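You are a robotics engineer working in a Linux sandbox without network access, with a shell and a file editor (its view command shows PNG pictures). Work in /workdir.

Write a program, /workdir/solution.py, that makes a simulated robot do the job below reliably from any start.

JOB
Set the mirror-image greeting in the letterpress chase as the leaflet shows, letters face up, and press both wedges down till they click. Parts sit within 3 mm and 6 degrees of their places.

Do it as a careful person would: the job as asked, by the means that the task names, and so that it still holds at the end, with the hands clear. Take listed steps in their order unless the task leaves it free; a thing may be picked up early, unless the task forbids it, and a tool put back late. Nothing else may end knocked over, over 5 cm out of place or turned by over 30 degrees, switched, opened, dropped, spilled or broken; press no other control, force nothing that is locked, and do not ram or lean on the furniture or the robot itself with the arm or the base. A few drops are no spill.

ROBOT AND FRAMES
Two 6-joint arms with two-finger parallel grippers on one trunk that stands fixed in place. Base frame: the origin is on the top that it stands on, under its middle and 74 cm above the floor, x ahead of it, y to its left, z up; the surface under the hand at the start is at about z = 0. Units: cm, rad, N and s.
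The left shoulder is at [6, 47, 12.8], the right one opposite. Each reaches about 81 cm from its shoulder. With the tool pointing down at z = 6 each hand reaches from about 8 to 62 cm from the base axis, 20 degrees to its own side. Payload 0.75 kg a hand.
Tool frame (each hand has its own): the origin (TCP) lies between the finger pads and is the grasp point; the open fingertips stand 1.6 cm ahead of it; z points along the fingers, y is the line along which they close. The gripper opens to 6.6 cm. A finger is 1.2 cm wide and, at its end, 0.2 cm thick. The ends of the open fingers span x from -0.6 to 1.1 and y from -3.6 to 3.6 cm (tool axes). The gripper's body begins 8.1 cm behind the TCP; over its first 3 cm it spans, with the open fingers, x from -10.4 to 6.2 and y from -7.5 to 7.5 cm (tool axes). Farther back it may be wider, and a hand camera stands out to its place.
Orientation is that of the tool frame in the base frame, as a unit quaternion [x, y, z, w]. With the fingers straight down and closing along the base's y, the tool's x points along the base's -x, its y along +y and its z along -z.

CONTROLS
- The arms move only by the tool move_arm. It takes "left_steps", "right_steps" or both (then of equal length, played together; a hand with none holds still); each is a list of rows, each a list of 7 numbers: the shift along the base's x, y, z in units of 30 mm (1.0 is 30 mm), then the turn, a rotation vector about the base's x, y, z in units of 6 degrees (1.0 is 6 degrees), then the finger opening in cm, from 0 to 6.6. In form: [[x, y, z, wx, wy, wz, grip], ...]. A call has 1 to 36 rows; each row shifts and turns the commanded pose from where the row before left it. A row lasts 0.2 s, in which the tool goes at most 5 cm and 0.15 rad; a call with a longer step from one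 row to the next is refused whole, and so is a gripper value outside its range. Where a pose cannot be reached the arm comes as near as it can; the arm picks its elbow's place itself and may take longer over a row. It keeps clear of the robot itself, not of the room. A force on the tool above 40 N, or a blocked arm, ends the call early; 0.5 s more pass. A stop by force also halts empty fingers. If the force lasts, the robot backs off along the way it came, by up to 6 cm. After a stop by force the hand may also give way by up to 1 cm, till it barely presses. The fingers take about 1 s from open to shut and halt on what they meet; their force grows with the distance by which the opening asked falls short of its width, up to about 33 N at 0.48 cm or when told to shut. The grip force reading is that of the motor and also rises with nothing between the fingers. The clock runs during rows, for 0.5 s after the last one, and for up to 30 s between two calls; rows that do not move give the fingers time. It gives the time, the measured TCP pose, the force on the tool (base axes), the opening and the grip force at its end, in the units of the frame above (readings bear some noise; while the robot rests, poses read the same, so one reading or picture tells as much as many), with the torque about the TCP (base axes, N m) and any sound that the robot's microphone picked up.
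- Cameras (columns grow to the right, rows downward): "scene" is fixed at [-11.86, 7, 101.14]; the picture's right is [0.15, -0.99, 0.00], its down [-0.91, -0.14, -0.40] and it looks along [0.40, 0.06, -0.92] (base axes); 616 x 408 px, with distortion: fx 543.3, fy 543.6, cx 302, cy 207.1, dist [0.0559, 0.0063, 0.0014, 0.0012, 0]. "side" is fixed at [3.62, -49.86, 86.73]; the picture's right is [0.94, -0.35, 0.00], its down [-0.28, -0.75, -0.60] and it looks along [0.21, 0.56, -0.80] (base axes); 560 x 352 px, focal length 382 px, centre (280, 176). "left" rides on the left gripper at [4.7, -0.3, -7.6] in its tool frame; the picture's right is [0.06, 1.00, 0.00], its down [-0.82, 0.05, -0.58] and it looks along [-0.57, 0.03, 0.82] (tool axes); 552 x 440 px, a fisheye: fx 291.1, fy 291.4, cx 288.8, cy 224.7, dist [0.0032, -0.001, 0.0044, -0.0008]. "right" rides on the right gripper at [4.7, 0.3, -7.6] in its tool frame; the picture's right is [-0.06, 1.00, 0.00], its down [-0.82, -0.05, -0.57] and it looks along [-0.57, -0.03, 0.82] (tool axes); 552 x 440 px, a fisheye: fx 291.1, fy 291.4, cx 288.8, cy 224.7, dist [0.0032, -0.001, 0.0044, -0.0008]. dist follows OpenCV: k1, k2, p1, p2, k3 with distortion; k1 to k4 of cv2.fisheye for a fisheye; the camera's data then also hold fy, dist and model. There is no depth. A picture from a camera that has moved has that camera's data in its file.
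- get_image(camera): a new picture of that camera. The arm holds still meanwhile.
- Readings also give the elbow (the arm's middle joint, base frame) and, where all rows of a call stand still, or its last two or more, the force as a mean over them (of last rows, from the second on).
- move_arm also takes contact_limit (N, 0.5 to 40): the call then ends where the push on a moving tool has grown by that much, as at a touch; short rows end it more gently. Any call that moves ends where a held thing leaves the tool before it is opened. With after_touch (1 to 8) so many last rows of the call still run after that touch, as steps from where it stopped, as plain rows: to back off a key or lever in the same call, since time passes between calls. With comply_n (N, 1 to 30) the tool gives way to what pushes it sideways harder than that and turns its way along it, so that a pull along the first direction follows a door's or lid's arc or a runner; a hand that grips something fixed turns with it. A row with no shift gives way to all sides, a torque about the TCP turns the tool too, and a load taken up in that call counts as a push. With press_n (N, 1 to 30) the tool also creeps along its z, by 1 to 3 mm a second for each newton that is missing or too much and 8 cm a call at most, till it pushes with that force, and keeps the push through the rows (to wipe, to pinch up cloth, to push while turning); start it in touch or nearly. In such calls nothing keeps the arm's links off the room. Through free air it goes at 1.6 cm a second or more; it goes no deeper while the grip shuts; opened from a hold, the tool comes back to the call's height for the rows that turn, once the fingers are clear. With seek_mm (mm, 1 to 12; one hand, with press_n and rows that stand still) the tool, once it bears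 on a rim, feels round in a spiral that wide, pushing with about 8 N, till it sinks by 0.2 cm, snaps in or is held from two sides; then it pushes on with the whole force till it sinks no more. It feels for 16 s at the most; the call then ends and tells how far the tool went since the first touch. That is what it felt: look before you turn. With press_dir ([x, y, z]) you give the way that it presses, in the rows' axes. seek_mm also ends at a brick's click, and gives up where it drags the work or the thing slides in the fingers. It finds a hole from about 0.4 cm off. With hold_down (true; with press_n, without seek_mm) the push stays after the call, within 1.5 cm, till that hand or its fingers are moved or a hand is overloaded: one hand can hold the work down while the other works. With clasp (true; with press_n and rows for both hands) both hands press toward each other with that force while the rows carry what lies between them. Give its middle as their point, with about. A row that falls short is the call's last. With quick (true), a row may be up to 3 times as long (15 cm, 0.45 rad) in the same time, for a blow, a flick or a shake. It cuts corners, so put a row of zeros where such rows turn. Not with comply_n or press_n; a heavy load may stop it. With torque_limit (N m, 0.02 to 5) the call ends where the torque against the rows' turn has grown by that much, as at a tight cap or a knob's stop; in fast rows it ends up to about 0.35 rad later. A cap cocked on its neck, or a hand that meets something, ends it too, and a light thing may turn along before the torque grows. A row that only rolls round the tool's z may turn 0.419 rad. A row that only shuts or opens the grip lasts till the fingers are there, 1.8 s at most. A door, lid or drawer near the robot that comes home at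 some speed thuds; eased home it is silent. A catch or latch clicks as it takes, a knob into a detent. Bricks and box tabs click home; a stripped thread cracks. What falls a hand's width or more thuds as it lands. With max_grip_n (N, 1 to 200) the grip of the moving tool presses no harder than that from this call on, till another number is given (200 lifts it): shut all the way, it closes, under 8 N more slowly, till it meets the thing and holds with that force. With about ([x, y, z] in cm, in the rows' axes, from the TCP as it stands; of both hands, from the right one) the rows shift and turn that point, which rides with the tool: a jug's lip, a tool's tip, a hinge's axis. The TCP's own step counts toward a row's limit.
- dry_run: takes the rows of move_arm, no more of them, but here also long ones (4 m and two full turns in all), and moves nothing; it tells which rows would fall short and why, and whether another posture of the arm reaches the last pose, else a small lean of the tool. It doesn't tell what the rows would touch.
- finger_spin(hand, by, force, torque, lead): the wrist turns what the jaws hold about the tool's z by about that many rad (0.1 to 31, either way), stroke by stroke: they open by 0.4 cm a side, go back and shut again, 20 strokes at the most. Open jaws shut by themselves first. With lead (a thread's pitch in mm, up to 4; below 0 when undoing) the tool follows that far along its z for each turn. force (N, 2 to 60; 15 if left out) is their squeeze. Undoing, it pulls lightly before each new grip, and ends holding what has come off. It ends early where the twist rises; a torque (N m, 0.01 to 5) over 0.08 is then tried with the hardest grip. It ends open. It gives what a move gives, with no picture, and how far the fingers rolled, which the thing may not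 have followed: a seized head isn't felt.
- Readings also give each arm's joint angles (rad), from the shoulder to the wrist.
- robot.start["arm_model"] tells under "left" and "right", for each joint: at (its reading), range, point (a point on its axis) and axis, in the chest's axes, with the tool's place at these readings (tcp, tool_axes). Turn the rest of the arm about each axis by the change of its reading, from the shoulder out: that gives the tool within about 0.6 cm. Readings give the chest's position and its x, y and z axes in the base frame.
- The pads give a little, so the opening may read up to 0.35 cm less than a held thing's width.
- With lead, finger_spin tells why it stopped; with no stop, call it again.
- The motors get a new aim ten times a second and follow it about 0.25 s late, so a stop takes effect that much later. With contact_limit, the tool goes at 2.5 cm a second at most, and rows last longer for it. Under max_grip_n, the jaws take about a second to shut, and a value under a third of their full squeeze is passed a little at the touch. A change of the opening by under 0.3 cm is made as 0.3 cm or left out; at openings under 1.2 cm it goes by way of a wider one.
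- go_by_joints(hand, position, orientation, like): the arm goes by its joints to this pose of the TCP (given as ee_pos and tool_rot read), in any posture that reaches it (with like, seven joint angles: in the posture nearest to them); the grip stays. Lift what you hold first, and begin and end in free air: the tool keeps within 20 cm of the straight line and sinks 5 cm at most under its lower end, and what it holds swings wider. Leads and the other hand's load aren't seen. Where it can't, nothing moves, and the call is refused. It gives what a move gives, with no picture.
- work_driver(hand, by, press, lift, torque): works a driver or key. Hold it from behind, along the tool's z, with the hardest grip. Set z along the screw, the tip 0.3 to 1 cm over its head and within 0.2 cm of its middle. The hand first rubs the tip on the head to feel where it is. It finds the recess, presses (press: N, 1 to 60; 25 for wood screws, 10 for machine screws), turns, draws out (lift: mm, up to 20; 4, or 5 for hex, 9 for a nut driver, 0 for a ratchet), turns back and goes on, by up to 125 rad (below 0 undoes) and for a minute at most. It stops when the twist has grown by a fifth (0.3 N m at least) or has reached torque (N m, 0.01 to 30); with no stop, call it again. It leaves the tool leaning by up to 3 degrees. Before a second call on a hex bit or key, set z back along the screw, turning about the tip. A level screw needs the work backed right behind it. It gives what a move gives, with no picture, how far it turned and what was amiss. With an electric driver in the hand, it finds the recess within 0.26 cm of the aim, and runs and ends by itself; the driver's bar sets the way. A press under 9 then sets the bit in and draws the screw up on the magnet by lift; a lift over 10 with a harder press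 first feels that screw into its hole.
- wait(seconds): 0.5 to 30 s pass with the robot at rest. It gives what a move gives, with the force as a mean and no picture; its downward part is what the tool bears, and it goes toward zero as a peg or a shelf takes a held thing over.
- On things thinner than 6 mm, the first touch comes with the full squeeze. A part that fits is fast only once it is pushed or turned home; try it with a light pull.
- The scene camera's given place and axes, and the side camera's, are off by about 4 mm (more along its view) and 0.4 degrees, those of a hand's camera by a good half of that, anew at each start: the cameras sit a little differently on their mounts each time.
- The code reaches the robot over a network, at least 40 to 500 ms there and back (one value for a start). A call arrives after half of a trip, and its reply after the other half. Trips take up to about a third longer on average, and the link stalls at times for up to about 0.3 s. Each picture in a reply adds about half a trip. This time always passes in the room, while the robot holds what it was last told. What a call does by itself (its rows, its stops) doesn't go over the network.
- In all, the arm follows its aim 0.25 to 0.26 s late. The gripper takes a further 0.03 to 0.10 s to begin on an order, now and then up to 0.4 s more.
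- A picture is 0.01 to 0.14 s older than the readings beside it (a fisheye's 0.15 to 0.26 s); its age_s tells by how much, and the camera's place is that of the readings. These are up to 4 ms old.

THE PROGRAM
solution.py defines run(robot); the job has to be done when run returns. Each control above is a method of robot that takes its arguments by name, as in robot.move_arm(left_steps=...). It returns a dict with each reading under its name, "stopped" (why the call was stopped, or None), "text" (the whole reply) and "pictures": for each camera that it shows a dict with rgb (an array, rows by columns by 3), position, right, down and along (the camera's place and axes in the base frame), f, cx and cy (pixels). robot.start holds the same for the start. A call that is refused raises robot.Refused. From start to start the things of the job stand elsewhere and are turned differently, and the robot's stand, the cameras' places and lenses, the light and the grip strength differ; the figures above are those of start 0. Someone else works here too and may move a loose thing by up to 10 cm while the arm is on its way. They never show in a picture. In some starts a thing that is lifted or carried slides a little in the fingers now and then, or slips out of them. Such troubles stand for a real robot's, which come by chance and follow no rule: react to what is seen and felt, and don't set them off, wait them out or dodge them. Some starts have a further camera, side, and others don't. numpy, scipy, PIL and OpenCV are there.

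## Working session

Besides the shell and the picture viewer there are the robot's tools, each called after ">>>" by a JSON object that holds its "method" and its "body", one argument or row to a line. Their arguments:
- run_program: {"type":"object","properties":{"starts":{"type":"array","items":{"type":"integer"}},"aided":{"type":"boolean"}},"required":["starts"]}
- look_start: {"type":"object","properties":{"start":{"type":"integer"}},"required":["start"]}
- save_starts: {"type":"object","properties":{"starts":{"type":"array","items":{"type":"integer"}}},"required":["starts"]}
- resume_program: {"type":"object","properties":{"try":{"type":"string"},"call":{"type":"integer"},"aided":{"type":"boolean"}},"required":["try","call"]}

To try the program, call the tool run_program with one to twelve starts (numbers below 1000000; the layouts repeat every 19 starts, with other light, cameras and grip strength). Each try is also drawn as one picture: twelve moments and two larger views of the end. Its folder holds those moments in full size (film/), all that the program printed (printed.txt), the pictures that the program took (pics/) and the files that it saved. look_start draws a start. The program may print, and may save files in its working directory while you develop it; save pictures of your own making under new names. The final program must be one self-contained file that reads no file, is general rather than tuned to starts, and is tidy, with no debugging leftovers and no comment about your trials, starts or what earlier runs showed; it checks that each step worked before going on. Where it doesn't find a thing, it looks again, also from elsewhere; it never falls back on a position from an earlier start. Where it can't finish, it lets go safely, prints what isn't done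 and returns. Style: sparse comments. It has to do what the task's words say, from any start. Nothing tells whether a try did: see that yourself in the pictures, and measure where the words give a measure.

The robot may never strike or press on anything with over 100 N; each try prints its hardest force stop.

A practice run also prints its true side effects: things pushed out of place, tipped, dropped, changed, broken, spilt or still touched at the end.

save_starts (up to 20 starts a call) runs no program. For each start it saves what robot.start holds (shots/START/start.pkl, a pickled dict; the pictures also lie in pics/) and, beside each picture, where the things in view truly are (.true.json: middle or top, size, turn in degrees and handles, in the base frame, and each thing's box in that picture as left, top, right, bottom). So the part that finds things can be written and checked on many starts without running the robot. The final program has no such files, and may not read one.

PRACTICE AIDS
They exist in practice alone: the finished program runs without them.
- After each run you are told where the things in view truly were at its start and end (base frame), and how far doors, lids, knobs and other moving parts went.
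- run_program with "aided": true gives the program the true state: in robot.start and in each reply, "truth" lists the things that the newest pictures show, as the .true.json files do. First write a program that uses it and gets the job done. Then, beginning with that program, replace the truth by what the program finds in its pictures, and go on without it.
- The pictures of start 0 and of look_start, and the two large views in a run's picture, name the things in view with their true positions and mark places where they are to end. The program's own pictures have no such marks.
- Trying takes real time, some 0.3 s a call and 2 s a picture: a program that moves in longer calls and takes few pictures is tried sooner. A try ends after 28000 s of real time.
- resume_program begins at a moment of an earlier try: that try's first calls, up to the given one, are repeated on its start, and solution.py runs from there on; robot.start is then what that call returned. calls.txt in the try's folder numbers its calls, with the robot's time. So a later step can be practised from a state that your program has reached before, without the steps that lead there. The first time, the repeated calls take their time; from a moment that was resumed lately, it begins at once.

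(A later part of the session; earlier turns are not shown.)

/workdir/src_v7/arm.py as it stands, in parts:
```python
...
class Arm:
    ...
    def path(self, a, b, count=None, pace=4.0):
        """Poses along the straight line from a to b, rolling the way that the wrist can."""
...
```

View /workdir/tmp/a.png

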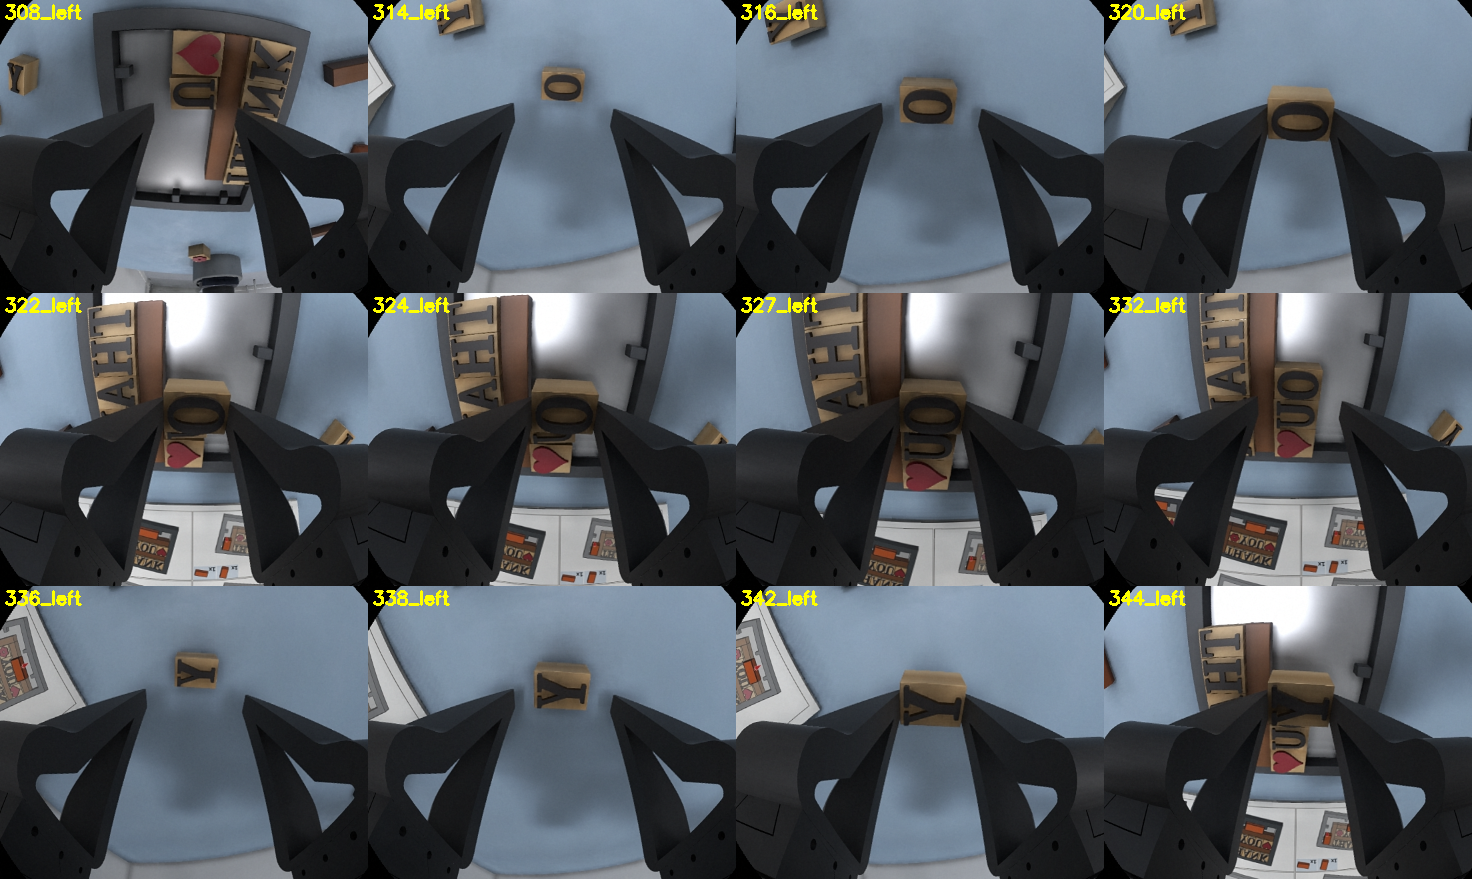

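View /workdir/tmp/b.png

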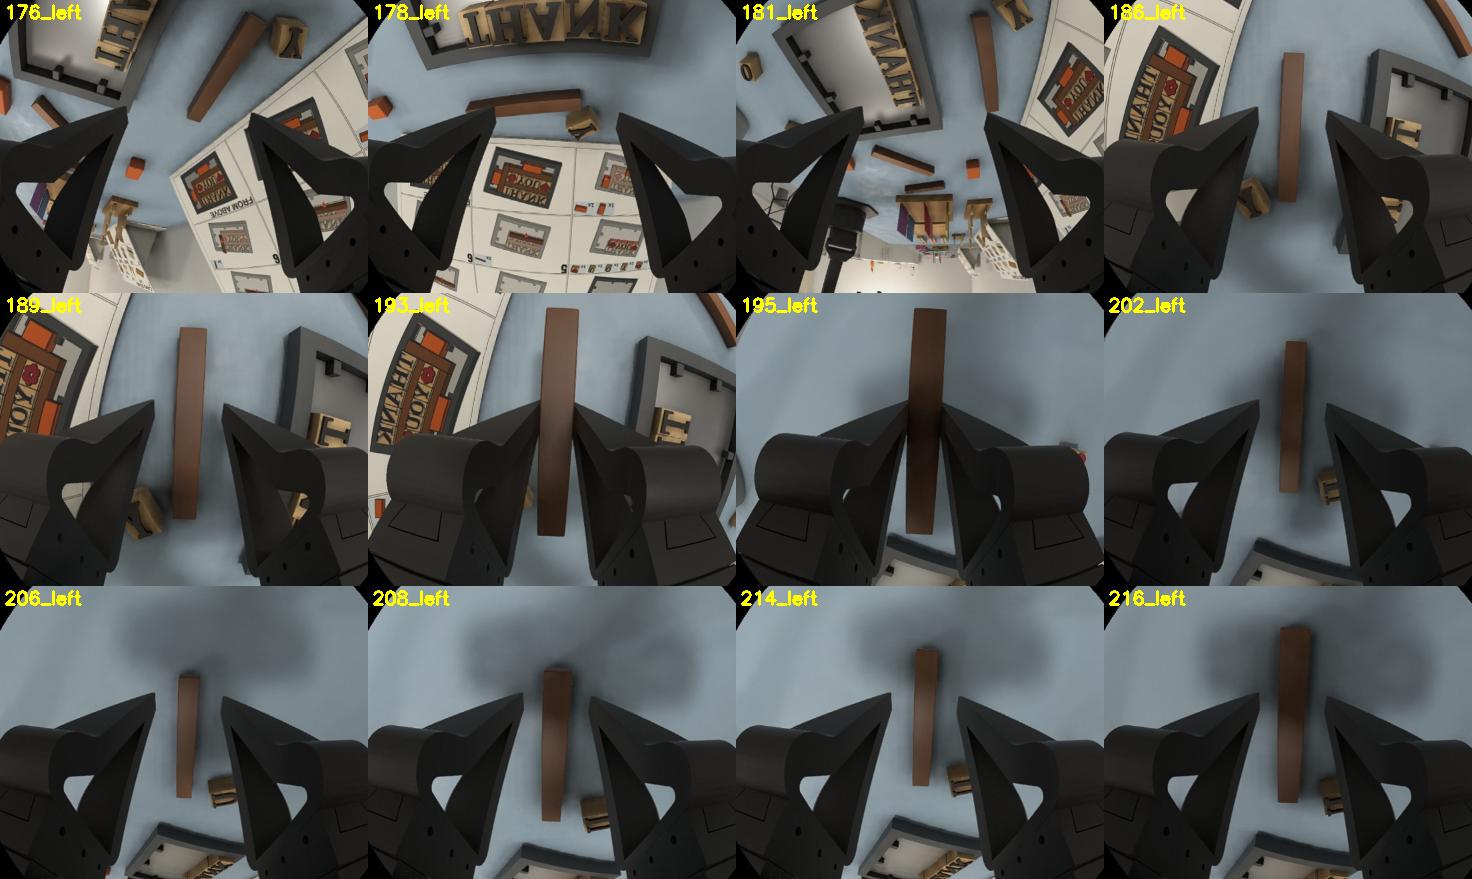

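```bash
cd /workdir && python - <<'E'
import glob,os,cv2,numpy as np
def pics(d):
    calls=[int(l.split()[0]) for l in open(d+'/calls.txt') if 'get_image' in l]
    fs=[f for f in sorted(glob.glob(d+'/pics/*.png')) if not os.path.basename(f).startswith('000')]
    assert len(fs)==len(calls),(len(fs),len(calls))
    return list(zip(calls,fs))
ims=[]
for d,lo,hi in (('runs/021_start406',314,337),('runs/021_start411',178,194)):
    sel=[p for p in pics(d) if lo<=p[0]<=hi][-8:]
    row=[]
    for c,f in sel:
        im=cv2.resize(cv2.imread(f),(368,293)); cv2.putText(im,'%s call %d'%(d[-3:],c),(4,18),0,.6,(0,255,255),2); row.append(im)
    while len(row)%4: row.append(np.zeros_like(row[0]))
    ims+=row
cv2.imwrite('tmp/a.png',np.vstack([np.hstack(ims[i:i+4]) for i in range(0,len(ims),4)]))
E
```

```text
(no output)
```

View /workdir/tmp/a.png

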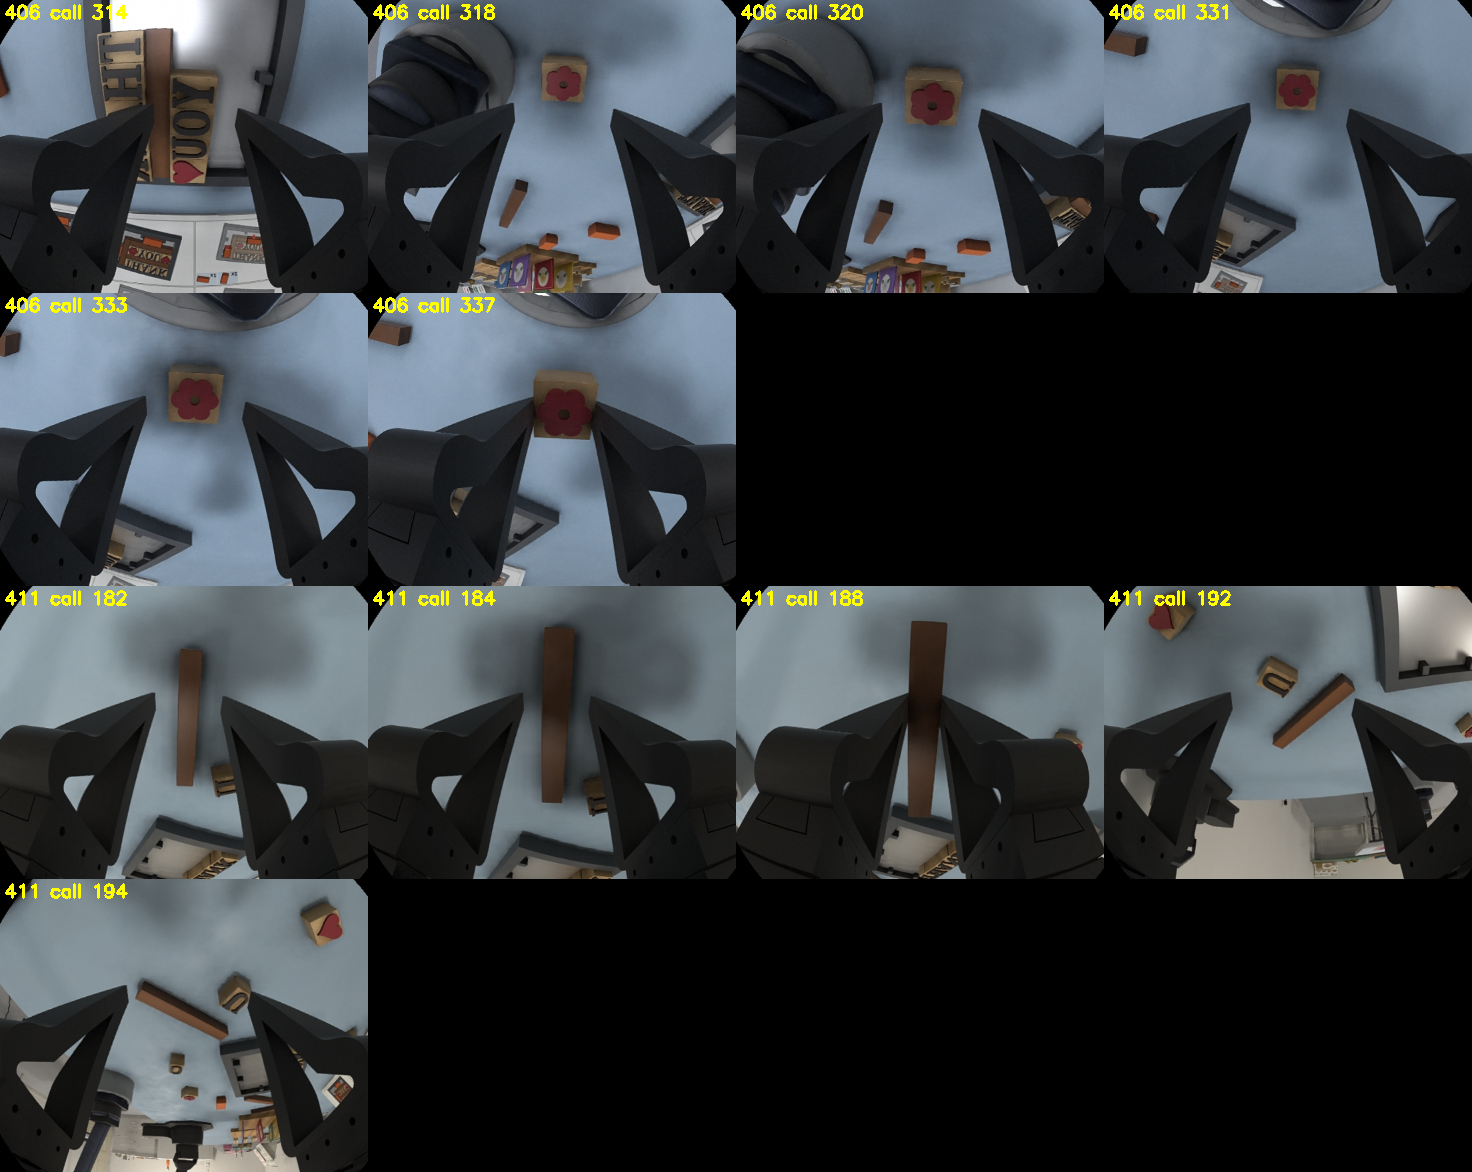

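```bash
cd /workdir && cat > solution.py <<'E'
def run(robot):
    print(robot.start["stopped"])
    print("\n".join(l for l in robot.start["text"].split("\n") if "joint angles" not in l and "chest" not in l)[:1200])
E
```

```text
(no output)
```

>>> {"method": "resume_program", "body": {
  "try": "021_start406",
  "call": 321
}}

```text
start 406: the program ran to its end; ended at 448 s after 0 calls; force stops 0; side effects: none; picture: runs/022_start406/film.png
truly, at the start (base frame, cm): letterpress chase middle [31.7, 7.1, 1.0], turned 180.0 degrees; type letter k block middle [27.6, 31.2, 1.2], turned 124.0 degrees; type letter n block middle [12.6, 27.2, 1.2], turned 117.0 degrees; type letter a block middle [44.2, 20.1, 1.2], turned -112.0 degrees; type letter h block middle [14.4, 2.6, 1.2], turned 93.0 degrees; type letter t block middle [29.4, 42.5, 1.2], turned 58.0 degrees; heart ornament middle [23.9, 41.8, 1.2], turned 52.0 degrees; type letter u block middle [16.6, 9.2, 1.2], turned -117.0 degrees; type letter o block middle [33.3, 31.8, 1.2], turned 60.0 degrees; type letter y block middle [37.4, 23.1, 1.2], turned -112.0 degrees; flower ornament middle [7.6, 4.4, 1.2], turned -58.0 degrees; long spacing bar middle [12.3, -15.4, 0.8], turned -79.0 degrees; long spacing bar middle [35.2, -20.6, 0.8], turned 32.0 degrees; short spacing bar middle [40.2, -7.9, 0.8], turned 114.0 degrees; long locking wedge middle [29.0, -13.4, 1.1], turned -172.0 degrees; short locking wedge middle [23.6, -23.3, 1.1], turned -170.0 degrees
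truly, at the end (base frame, cm): letterpress chase middle [31.7, 7.1, 1.0], turned 180.0 degrees; type letter k block middle [38.5, 2.7, 2.0], turned 180.0 degrees; type letter n block middle [35.9, 2.7, 2.0], turned 180.0 degrees; type letter a block middle [33.5, 2.7, 2.0], turned 180.0 degrees; type letter h block middle [31.0, 2.7, 2.0], turned 180.0 degrees; type letter t block middle [28.7, 2.7, 2.0], turned 180.0 degrees; heart ornament middle [38.5, 7.3, 2.0], turned 180.0 degrees; type letter u block middle [36.0, 7.3, 2.0], turned 180.0 degrees; type letter o block middle [33.9, 7.3, 2.0], turned 0.0 degrees; type letter y block middle [31.7, 7.3, 2.0], turned 180.0 degrees; flower ornament middle [7.6, 4.4, 1.2], turned -58.0 degrees; long spacing bar middle [12.3, -15.4, 0.8], turned -79.0 degrees; long spacing bar middle [33.7, 5.0, 1.6], turned 180.0 degrees; short spacing bar middle [40.2, -7.9, 0.8], turned 114.0 degrees; long locking wedge middle [29.0, -13.4, 1.1], turned -172.0 degrees; short locking wedge middle [23.6, -23.3, 1.1], turned -170.0 degrees
None
time_s: 447.7
left_ee_pos: [7.91, 4.77, 3.65]
left_tool_rot: [0.468, 0.882, -0.037, 0.041]
left_contact_force: [-0.1, -1.9, 4.5]
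left_ft_torque: [0.34, 0.12, 0.08]
left_grip_width: 4.98
left_gripper_force: 0.0
left_elbow: [6.41, 32.1, 39.5]
left hand out of reach, approached as far as the arm can: row 3 (row 3: the arm would meet the robot's body; short by 0.7 cm and 0.0 rad)
right_ee_pos: [23.07, -34.26, 27.02]
right_tool_rot: [-0.133, 0.991, -0.025, 0.014]
right_contact_force: [-0.3, -0.8, -0.1]
right_ft_torque: [0.02, 0.0, -0.02]
right_grip_width: 6.6
right_gripper_force: 0.1
right_elbow: [-0.41, -52.29, 42.2]
left joints allow a turn about the tool's z of: [0.175, 0.0]
```

>>> {"method": "resume_program", "body": {
  "try": "021_start403",
  "call": 457
}}

```text
start 403: the program ran to its end; ended at 606 s after 0 calls; force stops 1, the hardest at 40 N; side effects: none; picture: runs/023_start403/film.png
truly, at the start (base frame, cm): letterpress chase middle [33.3, 3.1, 1.0], turned -85.0 degrees; type letter k block middle [13.2, 12.1, 1.2], turned -20.0 degrees; type letter n block middle [31.4, 35.7, 1.2], turned 61.0 degrees; type letter a block middle [47.6, -3.6, 1.2], turned -95.0 degrees; type letter h block middle [56.2, 33.2, 1.2], turned -122.0 degrees; type letter t block middle [49.5, 28.3, 1.2], turned 138.0 degrees; heart ornament middle [20.5, -5.2, 1.2], turned -40.0 degrees; type letter u block middle [27.1, 22.8, 1.2], turned 97.0 degrees; type letter o block middle [21.9, -17.1, 1.2], turned -86.0 degrees; type letter y block middle [43.9, 17.5, 1.2], turned -122.0 degrees; flower ornament middle [44.1, 26.5, 1.2], turned -42.0 degrees; long spacing bar middle [42.2, -32.2, 0.8], turned 179.0 degrees; long spacing bar middle [42.4, -22.6, 0.8], turned 170.0 degrees; short spacing bar middle [45.0, -14.7, 0.8], turned -63.0 degrees; long locking wedge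 middle [31.6, -26.1, 1.1], turned -133.0 degrees; short locking wedge middle [25.2, -11.7, 1.1], turned -118.0 degrees
truly, at the end (base frame, cm): letterpress chase middle [33.3, 3.1, 1.0], turned -85.0 degrees; type letter k block middle [37.0, 10.4, 2.0], turned -85.0 degrees; type letter n block middle [37.3, 7.8, 2.0], turned -85.0 degrees; type letter a block middle [37.5, 5.4, 2.0], turned -85.0 degrees; type letter h block middle [37.8, 2.9, 2.0], turned 96.0 degrees; type letter t block middle [38.0, 0.5, 2.0], turned -84.0 degrees; heart ornament middle [32.5, 9.9, 2.0], turned -85.0 degrees; type letter u block middle [32.7, 7.5, 2.0], turned -85.0 degrees; type letter o block middle [32.9, 5.3, 2.0], turned 95.0 degrees; type letter y block middle [33.1, 3.1, 2.0], turned -85.0 degrees; flower ornament middle [33.4, 0.6, 2.0], turned -84.0 degrees; long spacing bar middle [30.6, 5.0, 1.6], turned 95.0 degrees; long spacing bar middle [35.2, 5.4, 1.6], turned 95.0 degrees; short spacing bar middle [35.1, -1.6, 1.6], turned 5.0 degrees; long locking wedge middle [28.5, 4.7, 1.9], turned -84.0 degrees; short locking wedge middle [35.2, -3.7, 2.0], turned -85.0 degrees
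stopped in row 7 (right hand): the force on the tool passed its limit at 40 N (the readings are from after the stop); the commanded pose is now the measured one
time_s: 605.8
left_ee_pos: [30.8, 39.69, 21.19]
left_tool_rot: [0.177, 0.984, -0.017, 0.016]
left_contact_force: [-0.3, -0.4, -0.6]
left_mean force: [0.07, -0.06, -0.01]
left_ft_torque: [0.0, -0.02, -0.03]
left_grip_width: 6.6
left_gripper_force: 0.0
left_elbow: [1.4, 48.21, 42.98]
right_ee_pos: [29.3, 4.48, 5.13]
right_tool_rot: [-0.682, 0.711, 0.14, 0.096]
right_contact_force: [1.6, 2.9, 0.6]
right_mean force: [2.67, 4.75, 11.83]
right_ft_torque: [0.02, -0.15, 0.03]
right_grip_width: 0.0
right_gripper_force: 0.1
right_elbow: [16.81, -27.11, 33.4]
right joints allow a turn about the tool's z of: [3.491, -2.443]
heard: snap
stops so far: 1, the hardest at 40 N
stopped in row 7 (right hand): the force on the tool passed its limit at 40 N (the readings are from after the stop); the commanded pose is now the measured one
```

```bash
cd /workdir && cp final_v7.py solution.py && cmp solution.py runs/021_start403/solution.py && echo restored
```

```text
restored
```

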